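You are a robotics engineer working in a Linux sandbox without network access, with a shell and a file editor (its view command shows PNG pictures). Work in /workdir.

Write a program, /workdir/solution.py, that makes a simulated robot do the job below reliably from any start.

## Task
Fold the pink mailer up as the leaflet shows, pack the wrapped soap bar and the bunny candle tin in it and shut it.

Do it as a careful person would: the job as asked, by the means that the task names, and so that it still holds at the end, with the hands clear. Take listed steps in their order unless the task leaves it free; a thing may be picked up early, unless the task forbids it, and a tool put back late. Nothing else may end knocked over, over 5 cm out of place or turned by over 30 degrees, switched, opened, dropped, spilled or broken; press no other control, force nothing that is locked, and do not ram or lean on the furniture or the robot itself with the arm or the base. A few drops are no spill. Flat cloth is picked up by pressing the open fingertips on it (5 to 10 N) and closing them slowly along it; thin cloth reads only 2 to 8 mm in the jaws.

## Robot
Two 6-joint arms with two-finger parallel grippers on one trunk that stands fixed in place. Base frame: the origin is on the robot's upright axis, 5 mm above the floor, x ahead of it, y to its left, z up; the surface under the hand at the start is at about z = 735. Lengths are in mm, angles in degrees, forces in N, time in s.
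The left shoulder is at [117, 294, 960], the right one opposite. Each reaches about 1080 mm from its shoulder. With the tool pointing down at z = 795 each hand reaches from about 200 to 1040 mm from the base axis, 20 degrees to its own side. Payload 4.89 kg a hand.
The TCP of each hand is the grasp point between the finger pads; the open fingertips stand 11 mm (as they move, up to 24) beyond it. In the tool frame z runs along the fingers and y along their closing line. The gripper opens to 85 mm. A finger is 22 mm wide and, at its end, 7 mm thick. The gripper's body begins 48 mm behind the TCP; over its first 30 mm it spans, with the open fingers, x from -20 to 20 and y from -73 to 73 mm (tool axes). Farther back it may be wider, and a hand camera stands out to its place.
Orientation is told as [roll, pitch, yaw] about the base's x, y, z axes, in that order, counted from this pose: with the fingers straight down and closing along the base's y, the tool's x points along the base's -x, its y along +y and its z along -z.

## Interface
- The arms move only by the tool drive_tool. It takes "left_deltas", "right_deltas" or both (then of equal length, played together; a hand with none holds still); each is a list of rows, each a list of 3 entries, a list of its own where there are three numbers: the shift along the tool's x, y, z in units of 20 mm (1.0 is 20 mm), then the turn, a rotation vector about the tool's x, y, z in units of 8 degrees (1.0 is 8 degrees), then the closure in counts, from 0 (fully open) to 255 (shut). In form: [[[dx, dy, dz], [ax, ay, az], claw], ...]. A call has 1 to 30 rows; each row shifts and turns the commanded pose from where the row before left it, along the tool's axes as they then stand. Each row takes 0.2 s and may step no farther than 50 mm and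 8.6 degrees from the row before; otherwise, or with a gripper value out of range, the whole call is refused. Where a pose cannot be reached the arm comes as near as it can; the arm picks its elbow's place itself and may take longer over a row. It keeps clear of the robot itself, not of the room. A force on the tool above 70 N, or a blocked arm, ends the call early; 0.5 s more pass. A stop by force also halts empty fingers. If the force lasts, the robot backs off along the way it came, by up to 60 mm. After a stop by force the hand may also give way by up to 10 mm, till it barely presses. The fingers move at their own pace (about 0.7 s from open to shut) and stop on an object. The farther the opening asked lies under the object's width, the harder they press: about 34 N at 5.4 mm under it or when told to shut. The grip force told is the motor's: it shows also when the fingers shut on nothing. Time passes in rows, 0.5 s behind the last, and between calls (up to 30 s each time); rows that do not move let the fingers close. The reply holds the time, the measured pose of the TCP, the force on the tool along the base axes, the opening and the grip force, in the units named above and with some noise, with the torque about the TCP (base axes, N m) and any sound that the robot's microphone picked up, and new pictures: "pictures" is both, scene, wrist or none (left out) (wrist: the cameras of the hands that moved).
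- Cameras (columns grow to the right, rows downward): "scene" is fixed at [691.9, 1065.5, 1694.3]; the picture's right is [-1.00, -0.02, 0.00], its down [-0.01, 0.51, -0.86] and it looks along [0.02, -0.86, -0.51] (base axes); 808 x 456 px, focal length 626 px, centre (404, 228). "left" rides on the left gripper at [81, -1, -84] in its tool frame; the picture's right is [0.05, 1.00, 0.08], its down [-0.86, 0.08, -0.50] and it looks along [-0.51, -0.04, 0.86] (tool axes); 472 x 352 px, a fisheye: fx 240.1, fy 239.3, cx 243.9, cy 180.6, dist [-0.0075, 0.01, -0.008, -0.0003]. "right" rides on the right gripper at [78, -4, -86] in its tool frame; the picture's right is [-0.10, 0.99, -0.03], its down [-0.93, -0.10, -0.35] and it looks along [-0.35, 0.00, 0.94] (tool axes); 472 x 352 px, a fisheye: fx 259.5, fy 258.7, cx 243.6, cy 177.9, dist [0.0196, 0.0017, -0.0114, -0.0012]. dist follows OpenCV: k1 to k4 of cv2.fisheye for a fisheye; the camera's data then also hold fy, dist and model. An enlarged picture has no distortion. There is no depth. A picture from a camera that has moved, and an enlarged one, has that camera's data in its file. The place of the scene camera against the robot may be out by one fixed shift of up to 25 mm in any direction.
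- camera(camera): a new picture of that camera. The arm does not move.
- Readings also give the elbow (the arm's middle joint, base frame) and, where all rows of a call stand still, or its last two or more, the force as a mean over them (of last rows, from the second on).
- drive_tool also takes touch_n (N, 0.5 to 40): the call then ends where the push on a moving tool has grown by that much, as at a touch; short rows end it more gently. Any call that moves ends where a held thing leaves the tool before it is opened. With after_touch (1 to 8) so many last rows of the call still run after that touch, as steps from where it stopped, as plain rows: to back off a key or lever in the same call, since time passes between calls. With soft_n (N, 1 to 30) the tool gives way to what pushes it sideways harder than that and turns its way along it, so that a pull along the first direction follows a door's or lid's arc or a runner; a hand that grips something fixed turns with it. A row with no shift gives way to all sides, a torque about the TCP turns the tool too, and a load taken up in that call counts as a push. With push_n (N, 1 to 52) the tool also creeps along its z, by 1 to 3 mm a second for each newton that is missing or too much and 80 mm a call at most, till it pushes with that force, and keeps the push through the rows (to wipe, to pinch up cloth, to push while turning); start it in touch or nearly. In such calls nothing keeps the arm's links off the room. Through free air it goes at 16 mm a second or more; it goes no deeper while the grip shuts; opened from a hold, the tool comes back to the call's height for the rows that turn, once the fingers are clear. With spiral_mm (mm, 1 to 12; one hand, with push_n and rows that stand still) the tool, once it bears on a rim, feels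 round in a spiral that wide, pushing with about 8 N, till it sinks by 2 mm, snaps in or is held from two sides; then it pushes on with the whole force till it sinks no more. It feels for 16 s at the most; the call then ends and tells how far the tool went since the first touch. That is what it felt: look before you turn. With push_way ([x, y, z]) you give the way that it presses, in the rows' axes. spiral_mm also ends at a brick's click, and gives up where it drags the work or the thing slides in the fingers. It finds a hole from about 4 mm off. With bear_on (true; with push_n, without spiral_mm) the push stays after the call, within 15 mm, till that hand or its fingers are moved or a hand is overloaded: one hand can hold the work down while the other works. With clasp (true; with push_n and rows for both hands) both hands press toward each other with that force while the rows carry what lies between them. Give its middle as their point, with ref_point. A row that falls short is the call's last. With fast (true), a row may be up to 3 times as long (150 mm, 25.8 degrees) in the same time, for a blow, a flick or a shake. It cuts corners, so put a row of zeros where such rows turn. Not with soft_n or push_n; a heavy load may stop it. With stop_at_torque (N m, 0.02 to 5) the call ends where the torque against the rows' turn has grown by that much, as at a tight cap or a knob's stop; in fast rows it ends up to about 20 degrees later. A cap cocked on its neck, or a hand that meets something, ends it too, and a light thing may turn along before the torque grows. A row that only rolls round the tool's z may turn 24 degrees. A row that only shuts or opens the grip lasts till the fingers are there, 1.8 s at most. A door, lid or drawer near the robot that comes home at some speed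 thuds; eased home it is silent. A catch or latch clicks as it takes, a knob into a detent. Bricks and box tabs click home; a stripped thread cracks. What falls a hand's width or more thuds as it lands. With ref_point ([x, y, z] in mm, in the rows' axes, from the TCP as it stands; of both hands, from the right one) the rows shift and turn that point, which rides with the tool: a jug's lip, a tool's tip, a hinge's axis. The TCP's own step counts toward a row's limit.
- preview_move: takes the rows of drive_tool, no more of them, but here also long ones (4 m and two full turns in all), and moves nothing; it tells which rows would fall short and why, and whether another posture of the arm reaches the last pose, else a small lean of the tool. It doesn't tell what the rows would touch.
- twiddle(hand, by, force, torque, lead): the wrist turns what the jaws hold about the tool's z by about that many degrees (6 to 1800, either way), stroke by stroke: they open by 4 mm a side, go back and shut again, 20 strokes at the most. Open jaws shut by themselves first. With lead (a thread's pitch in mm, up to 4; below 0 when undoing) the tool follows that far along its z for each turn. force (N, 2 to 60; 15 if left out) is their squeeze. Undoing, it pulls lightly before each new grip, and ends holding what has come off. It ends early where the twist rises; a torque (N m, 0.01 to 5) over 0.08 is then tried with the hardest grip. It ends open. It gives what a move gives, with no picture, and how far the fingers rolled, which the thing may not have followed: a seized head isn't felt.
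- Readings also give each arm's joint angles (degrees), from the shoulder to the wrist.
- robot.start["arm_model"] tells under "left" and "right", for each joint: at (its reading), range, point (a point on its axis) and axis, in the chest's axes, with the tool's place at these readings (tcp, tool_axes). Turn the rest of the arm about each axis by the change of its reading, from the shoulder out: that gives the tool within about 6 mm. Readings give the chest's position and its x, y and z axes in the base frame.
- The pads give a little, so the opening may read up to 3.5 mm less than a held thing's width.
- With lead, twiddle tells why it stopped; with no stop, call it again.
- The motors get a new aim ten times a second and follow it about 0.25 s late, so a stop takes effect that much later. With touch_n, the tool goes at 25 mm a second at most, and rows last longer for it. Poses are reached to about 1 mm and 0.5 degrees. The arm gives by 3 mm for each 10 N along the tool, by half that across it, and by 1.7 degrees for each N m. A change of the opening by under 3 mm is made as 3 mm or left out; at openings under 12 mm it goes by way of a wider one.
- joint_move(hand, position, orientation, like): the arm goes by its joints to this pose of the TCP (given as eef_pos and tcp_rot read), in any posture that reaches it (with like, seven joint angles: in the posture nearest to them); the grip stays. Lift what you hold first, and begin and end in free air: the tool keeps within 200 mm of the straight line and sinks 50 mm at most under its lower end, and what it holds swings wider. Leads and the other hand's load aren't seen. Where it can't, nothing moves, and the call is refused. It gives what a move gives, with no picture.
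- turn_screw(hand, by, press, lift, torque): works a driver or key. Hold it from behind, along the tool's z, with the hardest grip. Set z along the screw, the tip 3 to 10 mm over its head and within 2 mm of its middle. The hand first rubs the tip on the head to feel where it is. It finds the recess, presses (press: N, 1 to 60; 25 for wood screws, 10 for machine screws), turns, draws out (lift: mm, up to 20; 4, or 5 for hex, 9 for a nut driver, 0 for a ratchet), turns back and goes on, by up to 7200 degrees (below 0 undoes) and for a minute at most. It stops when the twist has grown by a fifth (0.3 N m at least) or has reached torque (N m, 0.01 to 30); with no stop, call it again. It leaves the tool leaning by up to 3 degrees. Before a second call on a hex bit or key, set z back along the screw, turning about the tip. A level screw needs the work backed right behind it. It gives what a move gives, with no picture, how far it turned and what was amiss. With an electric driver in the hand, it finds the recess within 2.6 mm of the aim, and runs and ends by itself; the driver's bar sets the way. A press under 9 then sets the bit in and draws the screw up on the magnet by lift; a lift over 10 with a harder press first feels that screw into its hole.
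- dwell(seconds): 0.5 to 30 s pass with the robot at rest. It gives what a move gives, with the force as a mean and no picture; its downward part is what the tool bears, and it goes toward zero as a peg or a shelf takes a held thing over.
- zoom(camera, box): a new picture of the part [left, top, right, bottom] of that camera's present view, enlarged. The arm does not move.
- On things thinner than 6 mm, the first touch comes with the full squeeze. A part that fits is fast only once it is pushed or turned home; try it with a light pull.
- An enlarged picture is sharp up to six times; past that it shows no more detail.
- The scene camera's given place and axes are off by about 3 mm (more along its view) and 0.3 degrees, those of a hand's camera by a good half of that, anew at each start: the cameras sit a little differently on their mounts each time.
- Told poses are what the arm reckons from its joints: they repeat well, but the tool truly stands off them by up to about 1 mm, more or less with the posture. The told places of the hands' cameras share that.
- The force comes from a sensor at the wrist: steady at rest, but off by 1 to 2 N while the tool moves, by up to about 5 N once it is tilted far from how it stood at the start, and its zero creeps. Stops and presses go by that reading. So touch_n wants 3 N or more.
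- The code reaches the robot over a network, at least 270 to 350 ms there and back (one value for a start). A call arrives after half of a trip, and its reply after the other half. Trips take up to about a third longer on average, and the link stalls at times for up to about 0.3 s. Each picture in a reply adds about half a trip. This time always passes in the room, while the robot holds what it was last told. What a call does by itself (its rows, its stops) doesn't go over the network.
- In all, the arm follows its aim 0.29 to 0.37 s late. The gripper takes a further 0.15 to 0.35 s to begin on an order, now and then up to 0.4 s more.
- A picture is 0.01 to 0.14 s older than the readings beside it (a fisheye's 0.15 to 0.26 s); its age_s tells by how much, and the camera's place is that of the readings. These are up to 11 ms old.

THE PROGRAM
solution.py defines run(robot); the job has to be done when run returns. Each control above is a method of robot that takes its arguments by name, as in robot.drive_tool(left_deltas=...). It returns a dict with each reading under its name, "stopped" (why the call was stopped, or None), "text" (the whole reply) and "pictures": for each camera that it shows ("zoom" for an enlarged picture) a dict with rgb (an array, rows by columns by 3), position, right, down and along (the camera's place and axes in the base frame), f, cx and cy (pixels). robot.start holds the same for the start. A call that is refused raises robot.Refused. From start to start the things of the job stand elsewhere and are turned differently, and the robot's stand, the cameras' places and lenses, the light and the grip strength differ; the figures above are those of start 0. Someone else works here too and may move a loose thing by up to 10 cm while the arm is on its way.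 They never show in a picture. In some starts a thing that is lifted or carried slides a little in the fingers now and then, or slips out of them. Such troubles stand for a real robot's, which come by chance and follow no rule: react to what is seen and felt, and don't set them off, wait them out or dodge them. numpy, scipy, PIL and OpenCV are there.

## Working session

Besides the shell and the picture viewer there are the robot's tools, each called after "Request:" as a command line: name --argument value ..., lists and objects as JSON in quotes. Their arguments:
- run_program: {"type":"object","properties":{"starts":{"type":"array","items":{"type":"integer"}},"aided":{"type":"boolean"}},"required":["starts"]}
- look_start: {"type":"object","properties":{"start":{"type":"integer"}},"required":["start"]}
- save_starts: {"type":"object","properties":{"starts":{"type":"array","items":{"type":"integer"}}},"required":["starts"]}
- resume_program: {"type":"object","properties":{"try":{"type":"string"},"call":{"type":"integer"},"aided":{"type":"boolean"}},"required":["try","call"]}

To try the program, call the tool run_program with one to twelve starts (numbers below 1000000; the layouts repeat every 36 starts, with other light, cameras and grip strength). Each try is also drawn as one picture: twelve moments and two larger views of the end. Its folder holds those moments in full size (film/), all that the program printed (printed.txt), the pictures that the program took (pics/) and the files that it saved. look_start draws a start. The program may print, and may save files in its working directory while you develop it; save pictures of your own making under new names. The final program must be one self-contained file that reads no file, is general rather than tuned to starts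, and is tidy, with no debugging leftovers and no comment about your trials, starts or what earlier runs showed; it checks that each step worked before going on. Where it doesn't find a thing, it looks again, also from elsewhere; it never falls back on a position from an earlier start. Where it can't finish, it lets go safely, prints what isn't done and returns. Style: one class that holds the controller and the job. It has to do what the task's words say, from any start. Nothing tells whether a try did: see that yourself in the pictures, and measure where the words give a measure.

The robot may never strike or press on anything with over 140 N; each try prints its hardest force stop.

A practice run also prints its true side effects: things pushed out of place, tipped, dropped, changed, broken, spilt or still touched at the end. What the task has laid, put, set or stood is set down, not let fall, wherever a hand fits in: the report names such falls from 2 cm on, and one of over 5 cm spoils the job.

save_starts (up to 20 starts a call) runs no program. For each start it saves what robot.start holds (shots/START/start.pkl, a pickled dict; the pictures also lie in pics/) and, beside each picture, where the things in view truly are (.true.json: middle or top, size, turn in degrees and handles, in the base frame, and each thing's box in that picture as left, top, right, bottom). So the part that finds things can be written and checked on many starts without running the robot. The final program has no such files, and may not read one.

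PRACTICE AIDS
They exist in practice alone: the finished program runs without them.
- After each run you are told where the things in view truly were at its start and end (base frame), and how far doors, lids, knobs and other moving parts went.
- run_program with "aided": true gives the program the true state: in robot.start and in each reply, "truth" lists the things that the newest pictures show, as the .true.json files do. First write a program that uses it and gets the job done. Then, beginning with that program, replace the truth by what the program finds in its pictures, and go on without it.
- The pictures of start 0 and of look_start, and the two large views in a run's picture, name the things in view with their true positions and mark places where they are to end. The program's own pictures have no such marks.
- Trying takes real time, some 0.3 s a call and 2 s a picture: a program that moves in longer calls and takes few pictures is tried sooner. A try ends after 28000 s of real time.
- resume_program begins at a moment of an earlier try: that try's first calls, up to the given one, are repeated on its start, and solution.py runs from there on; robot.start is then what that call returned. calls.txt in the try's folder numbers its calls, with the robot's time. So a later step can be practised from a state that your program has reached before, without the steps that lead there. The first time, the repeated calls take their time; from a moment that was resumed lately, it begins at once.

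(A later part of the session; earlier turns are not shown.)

```bash
cd /workdir && cat src/d_move* && cat src/c_poses* && cat mk
```

```text
class MailerJob:
    """The controller and the job."""

    def __init__(self, robot):
        self.robot = robot
        self.reading = robot.start
        self.pose = {g: self.measured(g) for g in HANDS}
        self.clicks = self.attempt = 0
        self.load = {}
        self.mount = {g: np.zeros(6) for g in HANDS}
        self.frame = vec(700, 0, 740, 0)
        self.folds = {}
        self.springy = set()
        self.items = {}
        self.packed = []
        self.table = self.heights = self.distances = None
        self.spot = self.lid_hand = self.occupied = self.free_side = None

    # ------------------------------------------------------------ moving

    def measured(self, g):
        angles = self.reading[NAME[g] + "_tcp_rot"]
        R = Rotation.from_euler("xyz", angles, degrees=True).as_matrix() @ aim(180)
        return vec(*self.reading[NAME[g] + "_eef_pos"]), R, min(self.reading[NAME[g] + "_opening"], 85)

    def force(self, g):
        return vec(*self.reading[NAME[g] + "_contact_force"])

    def commanded(self, g):
        """A hand's commanded pose, reckoned from its readings: the arm gives under load."""
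        p, R, _ = self.measured(g)
        felt = self.force(g)
        return p - 0.35 * felt * (norm(felt) > 6), R, self.pose[g][2]

    def local(self, point, g=1):
        """A base-frame point in the mailer's frame, mirrored for the left hand."""
        return (point - self.frame[:3]) @ turn(z=self.frame[3]) * vec(g, 1, 1)

    def fingertip(self, g, edge=0):
        p, R, _ = self.measured(g)
        return self.local(p + R @ vec(11 * edge, 0, 24), g)

    def aloft(self, pose):
        """The pose straight above, at a height that clears the open lid."""
        return shifted(pose, z=self.frame[2] + 290 - pose[0][2])

    def load_lost(self):
        return any(self.measured(g)[2] < width - min(4.5, 0.6 * width) for g, width in self.load.items())

    def shortfall(self):
        """Tells whether the last call's poses were out of reach, or only just short of it."""
        if "out of reach" not in self.reading["text"]:
            return None
        misses = re.findall(r"short by ([\d.]+) mm and ([\d.]+) degrees", self.reading["text"])
        slight = misses and all(float(mm) < 7 and float(degrees) < 2 for mm, degrees in misses)
        return "just short" if slight else "out of reach"

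    def play(self, ways, rest=0, **options):
        """Drives the hands through poses that are a row apart, then rests; tells whether a touch ended it."""
        count = max(map(len, ways.values())) + rest
        ways = {g: (way + way[-1:] * count)[:count] for g, way in ways.items()}
        done = 0
        while done < count:
            deltas = {}
            for g, way in ways.items():
                rows = deltas[NAME[g] + "_deltas"] = []
                for goal in way[done:done + 30]:
                    p, R, _ = self.pose[g]
                    rows.append([((goal[0] - p) @ R / 20).tolist(), (turn_between(R, goal[1]) / 8).tolist(),
                                 int(np.clip(round(255 - 3 * goal[2]), 0, 255))])
                    self.pose[g] = goal
            try:
                self.reading = self.robot.drive_tool(**deltas, **options)
                stop = self.reading["stopped"] or self.shortfall()
                self.clicks += "click" in self.reading["text"]
            except self.robot.Refused as refusal:
                stop = f"refused: {refusal}"
            if not stop and not self.load_lost():
                done += 30
                continue
            # After any stop both hands go on from their measured poses.
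            pressing_on = {g: [pose] for g, pose in self.pose.items()
                           if g not in ways and norm(pose[0] - self.measured(g)[0]) > 3}
            self.pose = {g: self.commanded(g) for g in HANDS}
            if self.load_lost():
                self.load = {}
                raise RuntimeError("the load has slipped out of the jaws")
            if not re.search("held thing|changed by|just short", stop):
                raise RuntimeError(f"a move was stopped ({stop})")
            if pressing_on:
                self.play(pressing_on)
            if "changed by" in stop:
                return True
            if stop == "just short":
                done += 30
            else:
                done = min(done + int(re.search(r"row (\d+)|$", stop)[1] or 30), count - 1)
        return False

    def drive(self, g, *goals, step=40, **options):
        """Moves a hand through base-frame poses, at most step mm a row."""
        return self.play({g: sweep(g, self.pose[g], goals, step)}, **options)

    def move(self, g, *goals, **options):
        """Moves a hand through poses of the mailer's frame, mirrored for the left hand."""
        return self.drive(g, *(placed(self.frame, goal, g) for goal in goals), **options)

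    def grip(self, g, opening):
        """Sets the jaws and returns the opening that they reach."""
        self.drive(g, opened(self.pose[g], opening), rest=3)
        return self.measured(g)[2]

    def rise(self, g, height):
        """Lifts a hand till its TCP is this high above the table, drawing it in if the arm is too short for that."""
        lack = self.frame[2] + height - self.pose[g][0][2]
        if lack > 1:
            way = [shifted(self.pose[g], z=z) for z in (*np.arange(25, lack, 25), lack)]
            spare = posture(g, *stacked(way))[1]
            self.drive(g, *(shifted(pose, 1.5 * min(0, reach - 3)) for pose, reach in zip(way, spare)))

    def travel(self, goals):
        """Takes both hands through free air, together or in turn, whichever keeps them farther apart."""
        ways = {g: [self.pose[g]] + sweep(g, self.pose[g], [goals.get(g, self.pose[g])]) for g in HANDS}
        balls = {g: posture(g, *stacked(ways[g]))[2] for g in HANDS}
        rows = np.arange(len(ways[1]) + len(ways[-1]))

        def gap(waits):
            return min(60, arm_gap(*(balls[g][np.clip(rows - waits[g], 0, len(ways[g]) - 1)] for g in HANDS)).min())

        waits = max(({1: 0, -1: 0}, {1: len(ways[-1]), -1: 0}, {1: 0, -1: len(ways[1])}), key=gap)
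        self.play({g: ways[g][:1] * waits[g] + ways[g][1:] for g in HANDS}, rest=3)
        for g in HANDS:
            if norm(self.pose[g][0] - self.measured(g)[0]) > 1.2:
                self.pose[g] = opened(self.measured(g), self.pose[g][2])

    def gather(self, pose):
        """Takes both hands to a pose of the mailer's frame and its mirror image."""
        self.travel({g: placed(self.frame, pose, g) for g in HANDS})

    def hold(self, g, pose, force=45):
        """Brings a hand down on a base-frame pose and leaves it pressing there."""
        if norm(self.pose[g][0] - pose[0]) > 70:
            self.drive(g, backed(pose, 70))
        if self.drive(g, shifted(pose, z=12), step=5, touch_n=8):
            raise RuntimeError("the holding hand met something on its way")
        self.drive(g, shifted(pose, z=-0.3 * force), step=4)
        for _ in range(3):
            felt = self.force(g)
            if abs(felt[2] - force) < 4:
                return
            self.drive(g, shifted(self.pose[g], *0.35 * felt[:2], 0.45 * (felt[2] - force)), step=6)
        if self.force(g)[2] < force / 2:
            raise RuntimeError("the holding hand found nothing to press on")

    def lower(self, g, depth):
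        """Lowers a hand gently by at most depth, till it bears on something; returns how far it went."""
        top = self.pose[g]
        self.drive(g, shifted(top, z=-depth), step=5, touch_n=6)
        return top[0][2] - self.measured(g)[0][2]

    def release(self, g, by):
        self.grip(g, self.load.pop(g) + by)

    def withdraw(self):
        """Sets down what is carried and takes the hands clear, the one that holds the mailer down last."""
        for g in list(self.load):
            self.lower(g, self.fingertip(g)[2] - 4)
            self.release(g, 16)
        for g in sorted(HANDS, key=lambda hand: self.force(hand)[2]):
            if 5 < self.measured(g)[2] < 24:
                self.grip(g, 26)
            if self.fingertip(g)[2] < 170:
                eased = shifted(opened(self.measured(g), self.pose[g][2]), z=4)
                self.drive(g, eased, backed(eased, 90), step=20)
            self.rise(g, 270)

    # ------------------------------------------------------------ planning

    def room(self, g, p, R):
        """Room to spare in each of these poses, against the arm's limits and all that stands round it."""
        joints, reach, balls = posture(g, p, R)
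        heights = balls[..., 2] - self.frame[2]
        gaps = np.minimum(self.on_table(balls)[..., 1], self.clearance(balls)) - BALL_RADII
        from_trunk = (balls[:, :-5, 0] - BALL_RADII[:-5]).min(1) - TRUNK_FRONT
        from_stops = np.minimum(joints - JOINT_RANGE[:, 0], JOINT_RANGE[:, 1] - joints).min(1)
        from_table = (heights - BALL_RADII)[:, 1:].min(1)
        limits = np.min([reach - 5, from_trunk, 7 * from_stops], 0)
        return np.min([gaps[:, 1:].min(1), 3 * from_table, limits, 5 * limits], 0), balls

    def room_along(self, g, way):
        """Least room on a way of poses; none if the last joint would have to pass its stop."""
        rolls = posture(g, *stacked(way))[0][:, 5]
        return self.room(g, *stacked(way))[0].min() - 1000 * (np.abs(np.diff(rolls)).max() > 180)

    def room_beside(self, g, p, R, mailer):
        """Room to spare in each of these poses and on the way down to them, also against these points of the mailer."""
        rooms = []
        for height in (0, 40, 80, 120):
            room, balls = self.room(g, p + height * UP, R)
            rooms += [room, gap_to(balls[:, 1:], BALL_RADII[1:] + 8, mailer)]
        return np.min(rooms, 0)

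    def raised_edges(self):
        """Points on those parts of the mailer that stand up from the table."""
        points = folded(self.frame, self.folds, EDGE_PANEL[::8], EDGE_POINT[::8])
        return points[points[:, 2] > self.frame[2] + 15]

    def clearance(self, points):
        """Distance of points from the mapped things."""
        cells = (points - vec(*np.subtract(MAP_MIDDLE, MAP_HALF), self.frame[2])) / MAP_STEP
        return ndimage.map_coordinates(self.distances, np.moveaxis(cells, -1, 0)[::-1], order=1, mode="nearest")

    def parking(self, g, way):
        """Pose for a hand that keeps it clear of the other hand's way."""
        spots = [(vec(x, -g * y, self.frame[2] + 330), aim(180), self.pose[g][2])
                 for x in (340, 420, 500) for y in range(0, 750, 50)]
        room, balls = self.room(g, *stacked(spots))
        gap = arm_gap(balls[:, None], posture(-g, *stacked(way))[2]).min(1)
        detour = norm(stacked(spots)[0] - self.pose[g][0])
        return spots[np.argmax(np.minimum(np.minimum(2 * room, gap), 90) - detour / 50)]

    def plan_spot(self):
        """Where to fold, so that both hands have room, and which hand does the lid."""
        plans = []
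        for depth, left, yaw in product(range(85, 330, 15), range(470, 660, 15), range(-106, -73, 4)):
            spot = vec(*located(self.table, (depth, left, 0)), yaw)
            floor = located(spot, FLOOR_NEEDED)
            corners = located(spot, [(240 * g, -HALF_DEPTH, 0) for g in HANDS])
            free = min(self.clearance(floor).min(), self.on_table(corners).min() - 5)
            room = min(free, 20 * free, *(self.room(g, *placed(spot, EVERY_HAND, g))[0].min() for g in HANDS))
            cost = 8 * len(self.items_on(floor)) + abs(spot[0] - 560) / 40 + abs(spot[1]) / 80 + abs(yaw + 90) / 8
            for g in HANDS:
                plans.append((min(room, self.room(g, *placed(spot, LID_HAND, g))[0].min(), 35) - cost, g, spot))
        _, g, spot = max(plans, key=lambda plan: plan[0])
        return spot, g

    def items_on(self, floor):
        """The items that lie on or near these points of the table."""
        return [name for name, place in self.items.items()
                if norm(floor[:, :2] - place[:2]).min() < 0.58 * ITEMS[name][0] + 14]

    def plan_front_wall(self):
        """Room, lifting hand, X and camera azimuth of its finger, and the other hand's holding pose."""
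        leans = np.array(list(product((25, 35, 43, 50), range(-15, 200, 15), range(0, 360, 30))))
        holds = stacked([pressing(0, 90, CARD, aim(way + spin, lean * cos(way), lean * sin(way)))
                         for lean, way, spin in leans])
        plans = []
        for g, x, camera in product(HANDS, (-60, -24, 24, 60), (-90, 90)):
            way = [placed(self.frame, tip_at((x, y, z), aim(camera)))
                   for y, z in ((-135, 190), (-135, 0), (-62, 55), (-10, 28))]
            p, R = placed(self.frame, shifted(holds, x))
            room, balls = self.room(-g, p, R)
            room = np.minimum(room, self.room(-g, p + 120 * UP, R)[0])
            room = np.minimum(room, arm_gap(balls[:, None], posture(g, *stacked(way))[2]).min(1))
            room = np.minimum(room, min(self.room_along(g, way), 30))
            merit = room - np.abs(leans[:, 0] - 33) / 3 - 3 * np.abs(sin(leans[:, 2])) - abs(x) / 12 - camera / 40
            i = merit.argmax()
            plans.append((merit[i], room[i], g, x, camera, (p[i], R[i], 0)))
        return max(plans, key=lambda plan: plan[0])[1:]

    def plan_carry(self):
        """Room, hand, way and swept floor for taking the blank by its front wall to the folding spot."""
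        here, there = self.blank_middle(), located(self.spot, BLANK_MIDDLE)
        there[2] = here[2]
        short = wrap(self.spot[3] - self.frame[3])
        plans = []
        for swing, detour in product((short, short - 360 * np.sign(short)), (0, 60, 130)):
            frames = []
            for k in np.linspace(0, 1, int(abs(swing) / 12) + 8):
                yaw = self.frame[3] + swing * np.interp(k, (detour / 700, 1 - detour / 900), (0, 1))
                middle = here + k * (there - here) - vec(detour * abs(sin(180 * k)) ** 0.7, 0, 0)
                frames.append(vec(*middle - turn(z=yaw) @ BLANK_MIDDLE, yaw))
            outline = np.array([located(frame, EDGE_POINT) for frame in frames])
            free = self.clearance(outline).min(1)
            free = min(30, free.min() + 30 - min(30, free[0], free[-1]), outline[..., 0].min() - TRUNK_FRONT)
            swept = outline[:, ::4].reshape(-1, 3)
            free -= 6 * len(self.items_on(swept))
            for g, camera, lean in product(HANDS, (0, 180), (0, -20, 20)):
                down, up = front_pinch(camera, lean), front_pinch(camera, lean, 19, 36)
                way = [placed(frames[0], down), *(placed(frame, up) for frame in frames), placed(frames[-1], down)]
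                room = min(self.room_along(g, [shifted(way[0], z=150), *way]), 30)
                plans.append((room + free - abs(lean) / 4 - abs(swing) / 20 - detour / 40, room, g, way, swept))
        return max(plans, key=lambda plan: plan[0])[1:]

    def plan_lookout(self, g, place, then, tried):
        """Pose that shows an item steeply, from none of the tried places, with little turn to the next pose."""
        poses = [(place[:3] + 20 * UP - 115 * R[:, 2], R, 85)
                 for R in (aim(*a) for a in product(range(0, 360, 20), range(-36, 25, 12), range(-36, 37, 12)))]
        p, R = stacked(poses)
        eye = p + R @ vec(80, 0, -85)
        sameness = sum(np.maximum(0, 100 - norm(eye - other)) for other in tried)
        roll = np.abs(posture(g, p, R)[0][:, 5] - posture(g, *stacked([then]))[0][0, 5])
        merit = np.interp(self.room_beside(g, p, R, self.raised_edges()), (-200, 5, 30), (-1000, 5, 30))
        return poses[np.argmax(merit - norm(eye[:, :2] - place[:2]) / 5 - roll / 10 - sameness / 2)]

    def plan_slide(self, name):
        """Hand, its pose on top of a hemmed-in item, and the shift that takes the item to open table."""
        place, mailer = self.items[name][:3], self.raised_edges()
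        ends = place + [(80 * cos(a), 80 * sin(a), 0) for a in range(0, 360, 15)]
        gaps = [self.clearance(ends), self.on_table(ends)[:, 0] + 40, self.on_table(ends)[:, 1] - 40,
                norm(ends[:, None, :2] - mailer[:, :2]).min(1), norm(ends - self.frame[:3]) - HALF_DEPTH]
        gaps += [norm(ends - other[:3]) for key, other in self.items.items() if key != name]
        shift = ends[np.argmax(np.minimum(np.min(gaps, 0), 120) - norm(ends - self.spot[:3]) / 10)] - place
        angles = np.array(list(product(range(0, 360, 15), (-35, -25, -15, 15, 25, 35))))
        poses = [pressing(*place + ITEMS[name][2] * UP, turn(z=camera) @ aim(0, lean)) for camera, lean in angles]
        p, R = stacked(poses)
        plans = []
        for g in HANDS:
            room = np.minimum(self.room_beside(g, p, R, mailer), self.room_beside(g, p + shift, R, mailer))
            merit = np.minimum(room, 25) - np.abs(angles[:, 1]) / 5
            plans.append((merit.max(), g, merit.argmax()))
        room, g, best = max(plans)
        if room < -10:
            raise RuntimeError(f"there is no room to get at the {name}")
        return g, poses[best], shift

    def plan_transfer(self, name, grips, goals, hands=HANDS):
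        """Room, hand, grip and way (over an item, round it, up and along) for taking it to one of these frames."""
        place = self.items[name]
        mailer = self.raised_edges()
        yaws = range(0, 360, 30) if name == "tin" else place[3] + vec(-90, 90)
        k = np.linspace(0, 1, 16)
        best = (-np.inf,)
        for (lean, tip, skew), yaw, g in product(grips, yaws, hands):
            grip, start = item_grip(name, lean, tip), vec(*place[:3], yaw + skew)
            down = [placed(start, shifted(grip, z=120)), placed(start, grip)]
            most = min(self.room_beside(g, *stacked(down[1:]), mailer)[0], 25)
            for goal, bow, pace, long in product(goals, (0, 0.25, -0.25, 0.5, -0.5), (1, 2, -2), (0, 1)):
                shift, swing = goal[:3] - start[:3], wrap(goal[3] - start[3])
                swing -= 360 * np.sign(swing) * long
                cost = (abs(tip) + abs(skew) / 1.5 + abs(lean - grips[0][0]) / 6
                        + abs(swing) / 25 + norm(shift) / 50 + 6 * abs(bow))
                if most - cost <= best[0]:
                    continue
                path = start[:3] + 36 * UP + np.outer(k, shift) + bow * np.outer(sin(180 * k), np.cross(UP, shift))
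                turned = start[3] + swing * np.clip(abs(pace) * k - (pace < 0), 0, 1)
                way = down + [placed(vec(*point, angle), grip) for point, angle in zip(path, turned)]
                balls = posture(g, *stacked(way))[2]
                room = min(most, self.room_along(g, way), self.clearance(path + 10 * UP).min() - 25,
                           gap_to(balls, BALL_RADII, mailer).min() - 8, gap_to(path, 50, mailer))
                best = max(best, (room - cost, room, g, grip, way), key=lambda plan: plan[0])
        return best[1:]

    def free_places(self, name, floor):
        """Frames near the folding spot where an item would be off this floor and clear of everything else."""
        radius = 0.58 * ITEMS[name][0]
        points = located(self.spot, plane_grid((0, 120, 0), (480, 240), 30).reshape(-1, 3))
        gaps = [self.clearance(points) - 40, self.on_table(points)[:, 0] - 40, self.on_table(points)[:, 1] - 130,
                norm(points[:, None] - floor).min(1) - 30, points[:, 0] - 340]
        gaps += [norm(points - place[:3]) - 100 for other, place in self.items.items() if other != name]
        cost = (norm(points - self.items[name][:3]) + norm(points - self.spot[:3])
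                - 30 * np.minimum(np.min(gaps, 0) - radius, 0))
        return [vec(*point, self.spot[3] + yaw) for point in points[np.argsort(cost)[:5]] for yaw in range(0, 360, 60)]

# ---------------------------------------------------------------- the right hand's poses in the mailer's frame

HOME = (vec(265, -10, 190), aim(-45), 0)
LOOKOUT = (vec(135, -15, 280), aim(0, 8), 85)
OVERHEAD = (vec(0, -20, 280), aim(-90, 0, -12), 85)
CALIBRATION = [(vec(-10, 40, 260), aim(-165), 85), OVERHEAD, LOOKOUT]
LEDGE = aim(180, 50)


def pressing(x, y, z, R, opening=0):
    return touching(vec(x, y, z), -UP, R, opening)


HOLD_BASE = pressing(35, -8, CARD, aim(-90, 0, -12), 85)
HOLD_SIDE = pressing(170, 0, CARD, aim(0, 25), 85)
HOLD_INSIDE = pressing(42, 10, CARD, aim(-55, 5, -19))
HOLD_RIM = opened(tip_at((98.5, -24, 64), aim(0, 17)), 30)
IN_FRONT = (vec(140, -65, 200), aim(-65, 10, -12), 0)
WAY_INSIDE = [IN_FRONT, *(shifted(HOLD_INSIDE, *by) for by in ((15, -60, 95), (5, -28, 50), (0, -6, 20)))]


def blend(table, x):
    """Row of a table, interpolated at x in its first column."""
    table = np.array(table, float)
    return [np.interp(x, table[:, 0], column) for column in table.T[1:]]


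def wall_face(x, side, angle, radius):
    """Point on the outside of the front (side -1) or back (+1) wall, folded to this angle."""
    return vec(x, side * (HALF_DEPTH + radius * cos(angle) + CARD / 2 * sin(angle)),
               radius * sin(angle) + CARD / 2 * (1 - cos(angle)))


def front_pinch(camera, lean, tilt=0, lift=0):
    return (vec(0, -HALF_DEPTH - 34 * sin(tilt), CARD / 2 + 34 * cos(tilt) + lift),
            turn(tilt) @ aim(camera, lean), 0)


def under_lid(angle, x=58):
    return tip_at((x, HALF_DEPTH + 200 * cos(angle), CARD / 2 + 200 * sin(angle)), LEDGE, 1)


def back_push(angle):
    """Fingertips behind the raised lid; they slide down on to the back wall as it folds over."""
    radius, x, y = blend([(98, 155, 28, 24), (112, 110, 18, 20), (128, 55, 10, 8), (150, 58, 10, 0)], angle)
    return touching(wall_face(20, 1, angle, radius), vec(0, -sin(angle), cos(angle)), aim(180, x, y))


def ear_push(side, angle):
    """Fingertips low on the outside of a front (side -1) or back (+1) ear."""
    R = aim(*blend([(-30, 35, 38, 18), (0, 35, 40, 12), (30, 25, 38, 0), (60, 0, 28, -10), (90, -30, 16, -16),
                    (120, -50, 8, -18), (150, -70, 4, -22), (175, -85, 2, -25)] if side > 0 else
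                   [(-30, -110, -5, -18), (0, -110, 4, -17), (30, -120, 15, -19), (60, -135, 25, -16),
                    (90, -145, 20, -9), (120, -135, 12, -5), (150, -115, 7, -3), (175, -95, 2, -2)], angle))
    along, way = vec(cos(angle), -side * sin(angle), 0), vec(-sin(angle), -side * cos(angle), 0)
    p = touching(vec(89.9, side * HALF_DEPTH, 0) + 37 * along - CARD / 2 * way, way, R)[0]
    return vec(p[0], p[1], pressing(0, 0, 7, R)[0][2]), R, 0


def beside_ear(side):
    return shifted(ear_push(side, -30), 30, 12 * side)


def inner_face(outer, rim, slope, radius, y):
    """Point on the inner side wall's outside, and the way to push it, for these angles of the side."""
    way = vec(-sin(slope), 0, cos(slope))
    parts = ((WALL, outer), (6.9, outer + rim), (radius, slope))
    return vec(HALF_WIDTH, y, CARD / 2) + sum(n * vec(cos(a), 0, sin(a)) for n, a in parts) - CARD / 2 * way, way


def side_push(outer, bend, radius):
    """Fingertips under the inner side wall, which is bent this far against the outer one."""
    return tip_at(inner_face(outer, 10, outer + bend, radius, -21)[0], aim(0, outer / 4, -outer / 9), -1)


def straddle(slope, radius, lean, forward, camera=-90):
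    """One finger on the inner side wall and, once that has come over, the other outside the outer wall."""
    R = turn(forward * -camera / 90) @ aim(camera, lean)
    point, way = inner_face(90, np.interp(slope, (235, 270), (12, 60)), slope, radius,
                            -10 * (1 + camera / 90) + 1.4 * (forward - 22))
    opening = max(0, (95 - point[0]) / cos(lean) * np.interp(slope, (140, 175), (0, 1)))
    return touching(point, way, R, opening, (-np.sign(R[0, 1]),) if opening else (-1, 1))


def astride(height, opening):
    """Jaws either side of a rolled side wall, with the palm at about this height."""
    return vec(90, 11, height - 30.7), aim(-90, 0, -35), opening


def wing_push(angle):
    R = aim(-90, *blend([(-20, 20, 8), (0, 20, 5), (45, 26, 5), (90, 30, -15), (120, 20, -32), (170, 3, -38)], angle))
    along, way = vec(cos(angle), -sin(angle), 0), vec(-sin(angle), -cos(angle), 0)
    hinge = vec(82, np.interp(angle, (-20, 0, 60, 120, 160), (55, 46, 44, 54, 60)), 112)
    return touching(hinge + 42 * along - CARD / 2 * way, way, R)


def tuck_drag(lean, bend, radius):
    """Front finger of the open jaws on the tuck flap, with the lid leaning forward by lean."""
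    way = vec(0, -cos(lean + bend), -sin(lean + bend))
    point = vec(20, 49, 64.4) + sum(n * vec(0, -sin(a), cos(a)) for n, a in ((LID, lean), (radius, lean + bend)))
    return touching(point - CARD / 2 * way, way, aim(0), 50, (1,))


def tuck_steer(forward, height, lean):
    """Open jaws over the lid's front fold, the front fingertip this far from the lid's hinge."""
    R = aim(0, 0, -lean)
    return vec(20, 50.2 - forward, 64.4 + height) - R @ vec(0, 25, tip_length(50)), R, 50


def lid_press(angle, lean=0, opening=85):
    """Rear fingertip on the middle of the lid, which is folded to this angle."""
    R = aim(0, 0, -lean)
    point = vec(20, 50.2 - 44 * sin(angle), 64.4 + 44 * cos(angle))
    return point - R @ vec(0, -opening / 2, tip_length(opening)), R, opening


def item_grip(name, lean, tip=0):
    """Open jaws round the soap or the tin, in a frame under its middle with Y along it."""
    _, width, height = ITEMS[name]
    R = turn(y=tip) @ aim(-90, 0, -lean)
    lowest = 1.5 + 32 * abs(sin(tip)) if tip else height - 16.3
    return vec(0, 0, lowest + 11 * abs(sin(lean))) - R[:, 2] * tip_length(width), R, 85


def over_floor(grip, x, y, z):
    """A gripped item over the mailer's floor, tipped so that the knuckles clear the nearer side wall."""
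    tip = turn(y=-14 * np.sign(x))
    return vec(x, y, z) + tip @ grip[0], tip @ grip[1], grip[2]


PACKING_GRIPS = [(26, 0, 0), (22, 0, 0)]  # lean along the item, tip across it, skew against it
ALL_GRIPS = [*product((20, 0, -20, 38, -38), [0], (0, -20, 20)), *product((0, 20, -20), (-11, 11), [0])]
EVERY_HAND = stacked([HOME, *CALIBRATION, HOLD_SIDE, HOLD_INSIDE, tip_at((242, -21, 0), aim(0)), astride(64, 9),
                      *(shifted(ear_push(side, a), y=4 * side - 4) for side in (-1, 1) for a in (-30, 30, 60, 160)),
                      beside_ear(1), shifted(beside_ear(-1), y=-8),
                      shifted(wing_push(-20), 60, 0, 30), wing_push(158),
                      shifted(item_grip("soap", 28), 0, -40, 90)])
LID_HAND = stacked([tip_at((0, 290, 0), aim(-90)), under_lid(5, 92), under_lid(70), back_push(80),
                    back_push(160), lid_press(105), tuck_drag(-8, 25, 46)])
FLOOR_STRIPS = [(260, -55, 55), (165, -95, 115), (140, 115, 210), (110, 210, 275), (20, 275, 305)]
FLOOR_NEEDED = np.array([(x, y, 0) for half, near, far in FLOOR_STRIPS
                         for x in np.linspace(-half, half, half // 12 + 2) for y in np.linspace(near, far, 6)])


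#!/usr/bin/env python3
# mk [last [rundir first]]   (env RETRY=1: use the retry loop);  mk final
import sys,glob,zlib,os,py_compile
a=sys.argv[1:]; s=''.join(open(f).read() for f in sorted(glob.glob('/workdir/src/*.py')))
if a!=['final']:
    s+=open('/workdir/dev.py').read()+f'LAST={a[0] if a else 99};FIRST={a[2] if len(a)>1 else 0};RETRY={os.environ.get("RETRY",0)};TRUTH={os.environ.get("TRUTH",0)}\n'
    if len(a)>1:
        b=open(f'/workdir/runs/{a[1]}/state{a[2]}.pkl','rb').read(); s+=f'STATE={zlib.compress(b)}\n'
        import pickle; print('resume',a[1],'call',pickle.loads(b)[1])
open('/workdir/solution.py','w').write(s); py_compile.compile('/workdir/solution.py',doraise=True)
```

```bash
cd /workdir && cat src/e_see* && cat src/a_geom* && cat ed.py dev.py t27.py t28.py t22.py
```

```text
    # ------------------------------------------------------------ seeing

    def photo(self, g):
        picture = self.robot.camera(camera=NAME[g])["pictures"][NAME[g]]
        return make_view(picture, g, self.measured(g), posture(-g, *stacked([self.measured(-g)]))[2][0], self.table)

    def seen(self, view, layer, points):
        return sample(view[layer], project(view, points, self.mount[view["hand"]]))

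    def mailer_mask(self, view, folds):
        return silhouette(self.frame, folds, lambda q: project(view, q, self.mount[view["hand"]]), view["pale"].shape)

    def without_mailer(self, view):
        blank = np.where(cv2.dilate(self.mailer_mask(view, self.folds), np.ones((9, 9))), np.float32("nan"), 0)
        return dict(view, pale=view["pale"] + blank, colour=view["colour"] + blank[..., None])

    def fit(self, views, reach=(12, 5, 2.5), level=False, calibrate=False):
        """Fits the mailer's frame and its springy folds to the outline in the views.

        With level the table's height is fitted too, with calibrate the cameras' mounts.
        Returns the share of the outline in sight that agrees with the model.
        """
        free = list(self.springy)
        start = np.r_[self.frame, self.mount[1], self.mount[-1], [self.folds.get(name, 0) for name in free]]
        spread = np.r_[30, 30, 20 * level, 10, np.tile([2, 2, 2, 0.2, 0.2, 0.2], 2) * calibrate, [12] * len(free)]
        loose = spread > 0

        def adopt(x):
            state = start.copy()
            state[loose] += x[1:] * spread[loose]
            self.frame, self.mount = state[:4], {1: state[4:10], -1: state[10:16]}
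            self.folds.update(zip(free, state[16:]))

        def misses(x):
            adopt(x)
            points = folded(self.frame, self.folds, EDGE_PANEL, EDGE_POINT)
            return np.concatenate([
                ((partners - project(view, points[index], self.mount[view["hand"]])) * normal).sum(1)
                - 0.5 * x[0] * norm(normal) for view, (index, partners, normal, _) in zip(views, matches)])

        def cost(x):
            miss = misses(x)
            return np.r_[0.8 * miss / np.sqrt(1 + np.abs(miss) * 4 / limit), x]

        best = np.zeros(1 + loose.sum())
        for limit in reach:
            matches = [match_edges(view, self.mount[view["hand"]], self.frame, self.folds, limit) for view in views]
            best = least_squares(cost, best, max_nfev=10).x
            adopt(best)
        return (np.abs(misses(best)) < 0.8 * reach[-1]).sum() / max(40, sum(match[3] for match in matches))

    def search(self, views, layer, middle, half, yaws):
        """Sets the frame to where the mailer's shape covers this layer of the views best."""
        step = 5
        grid = plane_grid((*middle[:2], self.frame[2]), np.add(half, 320), step)
        card = mean_of_known([np.clip(self.seen(view, layer, grid), 0, 1) for view in views], 0.5) - 0.5
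        eye = views[-1]["position"] - vec(*middle[:2], self.frame[2])

        def shadow(points):
            return (eye + (points - eye) * eye[2] / np.maximum(eye[2] - points[:, 2:], 30))[:, :2] / step + 64

        found = []
        for yaw in yaws:
            shape = silhouette(vec(0, 0, 0, yaw), self.folds, shadow, (129, 129))
            pattern = 2.0 * shape - cv2.dilate(shape, np.ones((13, 13)))
            _, score, _, at = cv2.minMaxLoc(cv2.matchTemplate(card, pattern.astype(np.float32), cv2.TM_CCORR))
            found.append((score, *grid[at[1] + 64, at[0] + 64], yaw))
        self.frame = vec(*max(found)[1:])

    def scan(self, views, name):
        """Sets a fold to the angle that suits the views best: by the silhouette, and a flap's upper cut edge."""
        last = self.folds.get(name, 0)
        cards = [np.nan_to_num(np.clip(view["card"], 0, 1) - 0.5) for view in views]
        own = EDGE_PANEL == list(PANELS).index(name)
        flap = name[0] in ("front ear", "back ear", "wing")

        def agreement(angle):
            folds = {**self.folds, name: angle}
            score = sum((self.mailer_mask(view, folds) * card).sum() for view, card in zip(views, cards))
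            if flap:
                edge = folded(self.frame, folds, EDGE_PANEL[own], EDGE_POINT[own] * (1, 1, 0.5))
                upper = edge[None, edge[:, 2] > edge[:, 2].mean()]
                score += 12 * sum(np.nansum(self.seen(view, "cut", upper)) for view in views)
            return score - abs(angle - last) / 4

        self.folds[name] = max([last, *range(-30 * flap, 135, 3)], key=agreement)

    def look(self, hands, *moved):
        return self.locate([self.photo(g) for g in hands], *moved)

    def inspect(self, *moved):
        """Looks at the mailer from both sides."""
        self.gather(LOOKOUT)
        return self.look(HANDS, *moved)

    def overview(self):
        """Pictures of the table from four places, which differ from attempt to attempt."""
        views = []
        for x, lean in ((450, 14), (560, -16)):
            self.travel({g: (vec(x, -220 * g, 1170) + self.attempt * vec(20, 10 * g, -20), aim(180, lean), 85)
                         for g in HANDS})
            views += [self.photo(g) for g in HANDS]
        return views

    def locate(self, views, *moved):
        """Finds the mailer again and measures the folds named in moved; returns how far it has shifted."""
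        before, folds = self.frame, dict(self.folds)
        for lost in (False, True):
            if lost:
                for half, swing in ((200, 60), (40, 30)):
                    self.search(views[-1:], "card", self.frame, half, self.frame[3] + np.arange(-swing, swing + 1, 5))
            self.fit(views, reach=(20, 8))
            for name in dict.fromkeys([*sorted(self.springy), *moved]):
                self.scan(views, name)
            if self.fit(views, reach=(12, 5, 2.5 if self.mount[1].any() else 5)) > 0.6:
                return norm(self.frame[:2] - before[:2]) + 2 * abs(wrap(self.frame[3] - before[3]))
            self.frame, self.folds = before, dict(folds)
        raise RuntimeError("the mailer is not where it was")

    def find_table(self, views):
        """Finds the table's front right corner as a frame: x runs to the back and y to the left."""
        middle = self.blank_middle()
        grid = plane_grid(middle, 1100, 4)
        mix = np.float32([[0.33, 2, 0], [0.33, -2, 1.5], [0.33, 0, -1.5]])
        layers = [cv2.GaussianBlur(self.seen(view, "colour", grid) @ mix, (9, 9), 2) for view in views]
        slopes = [mean_of_known([np.gradient(layer, axis=axis) for layer in layers], 0) for axis in (1, 0)]

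        def strongest_line(azimuth, distances, extent):
            normal, along = vec(cos(azimuth), sin(azimuth)), vec(-sin(azimuth), cos(azimuth))
            cells = (1100 - distances[:, None, None] * normal + np.arange(*extent, 8)[:, None] * along) / 4
            across = sum(k * np.nan_to_num(sample(slope, cells)) for k, slope in zip(normal, slopes))
            strength = norm(np.median(across, 1))
            return strength.max(), distances[strength.argmax()] * normal

        corners = []
        for yaw in np.arange(-42, 42, 0.5):
            front = strongest_line(yaw, np.arange(80, 560, 2), (-300, 600))
            right = strongest_line(yaw + 90, np.arange(200, 800, 2), (-400, 150))
            corners.append((front[0] * right[0], *(middle[:2] - front[1] - right[1]), middle[2], yaw))
        self.table = vec(*max(corners)[1:])

    def find_items(self, names, views, middle, half=700, step=4, least=0.33):
        """Notes the places of the named items in this part of the table; tells whether it saw them all."""
        grid = plane_grid((*middle[:2], self.frame[2] + 19), half, step)
        fields = [edge_field(self.seen(self.without_mailer(view), "colour", grid), step) for view in views]
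        field = mean_of_known(fields, 0) * (self.on_table(grid).min(-1, keepdims=True) > -15)
        fits = {name: match_item(name, field, grid) for name in names}
        found = {name: vec(x, y, self.frame[2], yaw) for name, (fit, x, y, yaw) in fits.items() if fit > least}
        self.items.update(found)
        return len(found) == len(names)

    def contents(self, g):
        """Looks into the mailer from two places, against glare; returns X of each white square mm of its floor."""
        views = []
        for x in (40, -40):
            self.travel({g: placed(self.frame, shifted(OVERHEAD, x), g),
                         -g: placed(self.frame, shifted(HOME, z=110), -g)})
            views.append(self.photo(g))
        self.locate(views)
        grid = plane_grid((0, 0, 22), (76, 46), 1)
        white = np.all([sharp_steps(self.seen(view, "white", located(self.frame, grid))) > 0.21 for view in views], 0)
        white = ndimage.binary_fill_holes(ndimage.binary_closing(white, iterations=3))
        return grid[ndimage.binary_opening(white, np.ones((15, 15)))][:, 0]

    def map_things(self, views):
        """Maps how high other things may stand: pale ones are carved, and the far table counts as cluttered."""
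        views = [self.without_mailer(view) for view in views]
        grid = plane_grid((*MAP_MIDDLE, self.frame[2]), MAP_HALF, MAP_STEP)
        standing = (self.on_table(grid) > 70).all(-1)
        self.heights = 130.0 * standing * (norm(grid - self.blank_middle()) > 590)
        for place in self.items.values():
            standing &= norm(grid - place[:3]) > 60
        for height in range(0, 360, 15):
            pale = np.fmin.reduce([self.seen(view, "pale", grid + UP * height) for view in views]) > 0.5
            pale = ndimage.binary_fill_holes(ndimage.binary_closing(pale, iterations=2))
            standing &= ndimage.binary_opening(pale, np.ones((2, 2)))
            self.heights = np.maximum(self.heights, (height + 15) * standing)
        solid = np.arange(0, 700, MAP_STEP)[:, None, None] < self.heights
        solid[0, 0, 0] = True
        self.distances = (ndimage.distance_transform_edt(~solid) - 0.5) * MAP_STEP

    def on_table(self, points):
        """How far points are from the table's front edge and from its right edge."""
        return (points[..., :2] - self.table[:2]) @ turn(z=self.table[3])[:2, :2]

    def blank_middle(self):
        return located(self.frame, BLANK_MIDDLE)

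"""Fold the pink mailer, pack the soap bar and the candle tin in it, and shut it.

Lengths are in mm and angles in degrees. A hand is named by its side g: +1 right, -1 left.
The mailer's frame has its origin under the middle of the base, X to the right and Y toward the lid.
A pose is the TCP's position, its rotation matrix and the jaws' opening.
"""
import re
from functools import partial
from itertools import product

import cv2
import numpy as np
from scipy import ndimage
from scipy.optimize import least_squares
from scipy.spatial import KDTree
from scipy.spatial.transform import Rotation

HANDS = (1, -1)
NAME = {1: "right", -1: "left"}


# ---------------------------------------------------------------- geometry

def vec(*a):
    return np.array(a, float)


def sin(a):
    return np.sin(np.radians(a))


def cos(a):
    return np.cos(np.radians(a))


def norm(v):
    return np.linalg.norm(v, axis=-1)


def wrap(a):
    return (a + 180) % 360 - 180


def turn(x=0.0, y=0.0, z=0.0):
    """Rotation matrix of a rotation vector."""
    return cv2.Rodrigues(np.radians([x, y, z]))[0]


def turn_between(A, B):
    """Rotation vector that leads from A to B, in A's axes."""
    return Rotation.from_matrix(A.T @ B).as_rotvec(degrees=True)


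UP = vec(0, 0, 1)
FLIP_X = np.diag([-1.0, 1, 1])
FLIP_Y = np.diag([1.0, -1, 1])


def aim(camera, x=0.0, y=0.0):
    """Fingers down with the camera at this azimuth, the wrist then leaning toward +x and +y."""
    return turn(-y, x) @ turn(z=camera) @ np.diag([1.0, -1, -1])


def unaim(R):
    """The arguments of aim that give R."""
    back = -R[:, 2]
    lean = back[:2] / np.sinc(np.arccos(np.clip(back[2], -1, 1)) / np.pi)
    x, y = np.degrees(lean)
    side = turn(y, -x) @ R[:, 0]
    return vec(np.degrees(np.arctan2(side[1], side[0])), x, y)


def shifted(pose, x=0.0, y=0.0, z=0.0):
    return (pose[0] + vec(x, y, z), *pose[1:])


def backed(pose, distance):
    return (pose[0] - distance * pose[1][:, 2], *pose[1:])


def opened(pose, opening):
    return pose[0], pose[1], opening


def placed(frame, pose, g=1):
    """Base-frame pose of a pose given in frame (x, y, z, yaw); mirrored in X for g = -1."""
    p, R = np.asarray(pose[0], float), pose[1]
    if g < 0:
        p, R = p @ FLIP_X, FLIP_X @ R @ FLIP_Y
    B = turn(z=frame[3])
    return (frame[:3] + p @ B.T, B @ R, *pose[2:])


def located(frame, points):
    """Base-frame places of points given in frame."""
    return frame[:3] + np.asarray(points) @ turn(z=frame[3]).T


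def stacked(poses):
    return np.array([q[0] for q in poses], float), np.array([q[1] for q in poses])


# ---------------------------------------------------------------- the arms

ARM_ROOT = vec(60, 420, 960)
UPPER_ARM, FOREARM, WRIST_ASIDE, WRIST_BACK, TOOL = 425, 392, 134, 100, 242
TRUNK_FRONT = 120
JOINT_RANGE = np.array([[-170, 170], [-95, 112], [-90, 159], [-66, 273], [15, 165], [-175, 175]])
HAND_BALLS = np.array([(0, 0, -18, 28), (0, 35, -58, 30), (0, -35, -58, 30), (82, 0, -100, 26),
                       (45, 0, -118, 22), (-42, 0, -102, 27), (0, 0, -105, 44), (0, 0, -150, 44),
                       (0, 0, -195, 46), (0, 0, -242, 50), (0, 0, -275, 46)], float)
BALL_RADII = np.r_[HAND_BALLS[:, 3], 55, 50, 62, 48, 48, 52, 75, 75]


def posture(g, p, R):
    """For arrays of tool poses: joint angles, spare reach and the centres of balls that cover the arm."""
    balls = p[:, None] + HAND_BALLS[:, :3] @ R.transpose(0, 2, 1)
    if g > 0:
        p, R = p @ FLIP_Y, FLIP_Y @ R @ FLIP_Y
    z = R[:, :, 2]
    wrist3 = p - TOOL * z - ARM_ROOT
    swing = np.arctan2(wrist3[:, 1], wrist3[:, 0]) + np.arcsin(np.minimum(1, WRIST_ASIDE / norm(wrist3[:, :2])))
    ahead = np.column_stack([np.cos(swing), np.sin(swing), 0 * swing])
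    aside = np.cross(UP, ahead)
    link = np.cross(z, aside)
    link /= norm(link)[:, None]
    wrist2 = wrist3 - WRIST_BACK * link
    wrist1 = wrist2 + WRIST_ASIDE * aside
    span = norm(wrist1)
    bend = np.arccos(np.clip((span ** 2 - UPPER_ARM ** 2 - FOREARM ** 2) / (2 * UPPER_ARM * FOREARM), -1, 1))
    pitch = (np.arctan2((wrist1 * ahead).sum(1), wrist1[:, 2])
             - np.arctan2(FOREARM * np.sin(bend), UPPER_ARM + FOREARM * np.cos(bend)))
    joints = np.column_stack([
        -swing, pitch, bend, pitch + bend + np.arctan2(link[:, 2], (link * ahead).sum(1)),
        np.arccos(np.clip(-(z * aside).sum(1), -1, 1)),
        np.arctan2(-(link * R[:, :, 1]).sum(1), -(link * R[:, :, 0]).sum(1))])
    elbow = UPPER_ARM * (ahead * np.sin(pitch)[:, None] + UP * np.cos(pitch)[:, None])
    forearm = [wrist1 + k * (elbow - wrist1) for k in (0, 0.25, 0.5, 0.75, 1)]
    links = ARM_ROOT + np.stack([wrist2, (wrist1 + wrist2) / 2, *forearm, elbow - WRIST_ASIDE * aside], 1)
    if g > 0:
        links = links @ FLIP_Y
    return np.degrees(joints), UPPER_ARM + FOREARM - span, np.concatenate([balls, links], 1)


def arm_gap(a, b):
    """Least gap between two arms, given by the centres of their balls."""
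    gaps = norm(a[..., :, None, :] - b[..., None, :, :]) - BALL_RADII[:, None] - BALL_RADII
    return gaps.min((-1, -2))


def gap_to(balls, radii, points):
    """Least gap between a row of balls and some points."""
    return (KDTree(points).query(balls)[0] - radii).min(-1)


def sweep(g, start, goals, step=40):
    """Poses, a row apart, that lead from start through the goals, rolling the way the last joint allows."""
    poses = []
    for goal in goals:
        a, change = unaim(start[1]), wrap(unaim(goal[1]) - unaim(start[1]))
        ways = []
        for extra in (0, -360 * np.sign(change[0])) if abs(change[0]) > 20 else (0,):
            roll = change + vec(extra, 0, 0)
            n = int(np.ceil(max(norm(goal[0] - start[0]) / step, norm(roll) / 7.2, 1)))
            ways.append([(start[0] + k * (goal[0] - start[0]), aim(*(a + k * roll)), goal[2])
                         for k in np.linspace(0, 1, n + 1)])
        if len(ways) > 1:
            ways.sort(key=lambda way: np.abs(np.diff(posture(g, *stacked(way))[0][:, 5])).sum())
        poses += ways[0][1:]
        start = goal
    return poses


def tip_length(opening):
    """How far the fingertips stand beyond the TCP."""
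    return np.sqrt(57.2 ** 2 - (opening / 2 - 5.5) ** 2) - 33


def touching(point, way, R, opening=0, fingers=(-1, 1)):
    """Pose in which the part of the fingertips that leads along way is at point."""
    corners = np.array([(sx * x, sy * (opening / 2 + y), tip_length(opening) - z)
                        for sx in (-1, 1) for sy in fingers
                        for x, y, z in ((11, 0, 0), (11, 6.3, 0), (7.5, 12, 6))]) @ R.T
    lead = corners @ way
    weight = np.exp((lead - lead.max()) / 1.5)
    middle = weight @ corners / weight.sum()
    return point - middle - way * (lead.max() - middle @ way), R, opening


def tip_at(point, R, edge=0):
    """Pose with the middle of the shut fingertips, or their edge toward +-x of the tool, at point."""
    return vec(*point) - R @ vec(11 * edge, 0, 24), R, 0


import glob
def sub(a,b,n=1):
    F=[f for f in glob.glob('/workdir/src/*.py')+['/workdir/dev.py'] if a in open(f).read()]
    assert len(F)==1 and open(F[0]).read().count(a)==n,(F,a); s=open(F[0]).read(); open(F[0],'w').write(s.replace(a,b))
def redef(name,b):
    """replace the def of that name (in src) by text b"""
    import re
    for f in glob.glob('/workdir/src/*.py'):
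        s=open(f).read(); m=re.search(r'^( *)def %s\(.*\n(?:\n*\1 .*\n)*'%name,s,re.M)
        if m: open(f,'w').write(s[:m.start()]+(b.strip('\n')+'\n'+s[m.end():] if b else s[m.end():].lstrip('\n'))); return
    assert 0,name

# ---- dev wrapper
import pickle,traceback,os,time,zlib
np.set_printoptions(precision=1,suppress=True,linewidth=220)
def log(*a):
    with open('log.txt','a') as f: print(*a,file=f)
def short(n): return n[0]+n[-1] if isinstance(n,str) else 'lr'[n[1]>0]+''.join(w[0] for w in n[0].split())
class Spy:
    def __init__(s,r): s.r=r; s.n=0; s.start=r.start; s.Refused=r.Refused; s.truth={}; s.take(r.start); s.t=0; s.said={}
    def take(s,x):
        s.fresh={t['name']:t for t in x.get('truth') or []}; s.truth.update(s.fresh); s.t=x.get('time',getattr(s,'t',0)); return x
    def __getattr__(s,n):
        def f(**k):
            s.n+=1; x=s.take(getattr(s.r,n)(**k))
            e=' | '.join(l for l in x['text'].split('\n') if l.startswith('heard'))
            if 'out of reach' in x['text']: log('     !!',[l for l in x['text'].split('\n') if 'out of reach' in l])
            if e or (x.get('stopped') and n!='camera'): log('     !',s.n,e,(x.get('stopped') or '')[:70])
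            return x
        return f
class Dev(MailerJob):
    attempt=0
    def tr(s,all=False):
        o=[]; R=s.robot
        for n,t in sorted(R.fresh.items()):
            if 'now' in t and 'mailer' in n:
                if abs(t['now']-R.said.get(n,0))>1.5 or all and abs(t['now'])>1.5: o.append(''.join(w[0] for w in n.split()[2:])+'=%.0f'%t['now']); R.said[n]=t['now']
            elif n in('pink mailer','wrapped soap bar','bunny candle tin'):
                v=vec(*t['centre'],t['yaw'],t['tilt'])
                if np.abs(v-R.said.get(n,0)).max()>1.5 or all and n[0]=='p': o.append('%s@%s y%.1f t%d'%(n[0].upper(),s.local(v[:3]),wrap(t['yaw']-s.frame[3]),t['tilt'])); R.said[n]=v
        return ' '.join(o)
    def play(s,ways,rest=0,**k):
        n=max(map(len,ways.values())); W={g:(ways.get(g,[s.pose[g]])+ways.get(g,[s.pose[g]])[-1:]*n)[:n] for g in HANDS}; w=''
        gap=arm_gap(*(posture(g,*stacked(W[g]))[2] for g in HANDS)).min()
        if gap<8: w+=' GAP%d'%gap
        if s.distances is not None:
            for g in ways:
                r=s.room(g,*stacked(W[g]))[0].min()
                if r<0: w+=' ROOM%d'%r
        try: return super().play(ways,rest,**k)
        finally:
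            B=turn(z=s.frame[3]); fn=[f for f in traceback.extract_stack() if f.name not in('play','drive','move','travel')][-1]
            log(f'#{s.robot.n} {fn.name}:{fn.lineno}',*(f'{NAME[g][0]} e{((s.measured(g)[0]-s.pose[g][0])@B).round().astype(int)} F{(s.force(g)@B).round().astype(int)} o{s.measured(g)[2]:.0f}' for g in ways),s.tr(),w)
    def photo(s,g):
        v=super().photo(g); n=s.robot.n
        pickle.dump((dict({k:x for k,x in v.items() if k not in('colour','pale')}),s.measured(g),s.measured(-g),s.state(),s.robot.truth),open(f'view{n:03d}.pkl','wb')); return v
    def scan(s,views,n):
        super().scan(views,n); log('   scan',short(n),s.folds[n])
    def fit(s,views,*a,**k):
        q=super().fit(views,*a,**k); free=s.springy
        if k.get('reach')!=(20,8): log(f'   fit#{s.robot.n} n{len(views)} q{q:.2f}',' '.join('%s:%.0f'%(short(n),s.folds[n]) for n in sorted(free,key=short)),'|',s.tr(True),*(s.mount.values() if k.get('calibrate') else ()))
        return q
    def state(s): return {k:v for k,v in s.__dict__.items() if k not in('robot','reading','distances')}
    def steps(s):
        for i,(text,f,a) in enumerate(super().steps()):
            if FIRST<=i<LAST:
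                def step(i=i,f=f,text=text):
                    log(f'== {i} {text} #{s.attempt} call {s.robot.n} t{s.robot.t:.0f} cpu{time.process_time():.0f}',s.frame)
                    if not os.path.exists(f'state{i}.pkl'): pickle.dump((s.state(),s.robot.n),open(f'state{i}.pkl','wb'))
                    try: f()
                    except Exception as e:
                        log('FAIL',i,repr(e) if isinstance(e,RuntimeError) else traceback.format_exc())
                        pickle.dump((s.state(),s.robot.n),open(f'fail{s.robot.n}.pkl','wb'))
                        if s.attempt>=RETRY: raise Quit
                        raise
                yield text,step,a
    def plan_transfer(s,*a):
        r=super().plan_transfer(*a); log('   plan',a[0],s.items[a[0]],'room%d g%d'%r[:2],unaim(r[3][1][1]),s.local(r[3][-1][0])); return r
    def plan_spot(s):
        q=super().plan_spot(); log('   spot %d'%min(s.room(g,*placed(q[0],EVERY_HAND,g))[0].min() for g in HANDS),q[0],s.on_table(q[0]),q[1]); return q
    def contents(s,g):
        c=super().contents(g); log('   contents',len(c),*((c.min(0),c.max(0)) if len(c) else ())); return c
class Quit(Exception): pass
def run(robot):
    j=Dev(Spy(robot))
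    if FIRST:
        d,j.robot.n=pickle.loads(zlib.decompress(STATE)); j.__dict__.update(d)
        solid=np.arange(0,700,MAP_STEP)[:,None,None]<j.heights; solid[0,0,0]=True; j.distances=(ndimage.distance_transform_edt(~solid)-.5)*MAP_STEP
    try: j.work()
    except Quit: pass
    finally: log('END t%.0f'%j.robot.t,j.tr(True))
exec(open('/workdir/vw.py').read().split("if __name__")[0])
def wp(angle,last):
    R = aim(-90, *blend([(-20, 20, 8), (0, 20, 5), (45, 26, 5), (90, 30, -15), (120, 20, -32), (170, last, -38)], angle))
    along, way = vec(cos(angle), -sin(angle), 0), vec(-sin(angle), -cos(angle), 0)
    hinge = vec(82, np.interp(angle, (-20, 0, 60, 120, 160), (55, 46, 44, 54, 60)), 112)
    return touching(hinge + 42 * along - CARD / 2 * way, way, R)
J=[]
for d in sorted(glob.glob('runs/0[56]*/state13.pkl'))[-40:]:
    st,n=pickle.load(open(d,'rb')); j=MailerJob(Rb); j.__dict__.update(st)
    solid=np.arange(0,700,MAP_STEP)[:,None,None]<j.heights; solid[0,0,0]=True; j.distances=(ndimage.distance_transform_edt(~solid)-.5)*MAP_STEP; J.append(j)
for nm,H in (('rim',HOLD_RIM),('corner',pressing(54,-36,65,aim(-67),72))):
  for last in (3,12,18):
    o=[]
    for j in J:
      for g in HANDS:
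        r,b=j.room(g,*stacked([placed(j.frame,wp(a,last),g) for a in (120,135,150,158)])); r2,b2=j.room(-g,*stacked([placed(j.frame,H,-g)]))
        o.append((r.min(),r2.min(),arm_gap(b,b2).min()))
    print(nm,last,np.percentile(o,[0,10,50],axis=0).T.ravel())
exec(open('/workdir/vw.py').read().split("if __name__")[0])
st,n=pickle.load(open('runs/061_start1018/fail8.pkl','rb')); V=[lv(f'061_1018:{k}') for k in (1,2,4,5,7,8)]
j=V[-1][0]; j.__dict__.update(st); print(j.table,j.items,j.on_table(vec(809,-690)))
for f in sorted(glob.glob('runs/061_start1018/fail*.pkl'))+['runs/061_start1018/state1.pkl']: print(pickle.load(open(f,'rb'))[0]['table'])
grid=plane_grid((*j.frame[:2],j.frame[2]+19),700,4)
sheet([np.clip(np.exp(np.nan_to_num(j.seen(v,'colour',grid)))-6,0,255)[...,::-1].astype(np.uint8) for _,v in V],3)
exec(open('/workdir/vw.py').read().split("if __name__")[0])
D=pickle.load(open('items.pkl','rb'))
class J(MailerJob):
    def without_mailer(s,v): return v
    def seen(s,v,l,g): return v.astype(np.float32)
def test(verbose=True):
    E={}
    for a,names,mid,half,step,V,frame,table,T in D:
        j=J(Rb); j.frame=frame; j.table=table
        j.find_items(names,V,mid,half,step,.62 if half==200 else .33)
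        for n in names:
            if n not in T: continue
            there=np.abs(T[n][:2]-mid[:2]).max()<half-60
            if n in j.items:
                e=norm(j.items[n][:2]-T[n][:2]); y=abs((j.items[n][3]-T[n][2]+90)%180-90)*(n=='soap')
                E.setdefault((half,n),[]).append((e,y))
                if verbose and (e>(5 if half==200 else 12) or y>(4 if half==200 else 10)): print('  BAD',a,n,'%.0f %.0f'%(e,y),'moved %d'%norm(T[n][:2]-mid[:2]))
            elif there and verbose: print('  miss',a,n,'moved %d'%norm(T[n][:2]-mid[:2]))
    for k,e in sorted(E.items()): print(k,len(e),np.percentile(e,[50,90,100],axis=0).T.ravel())
if __name__=='__main__': test()
```

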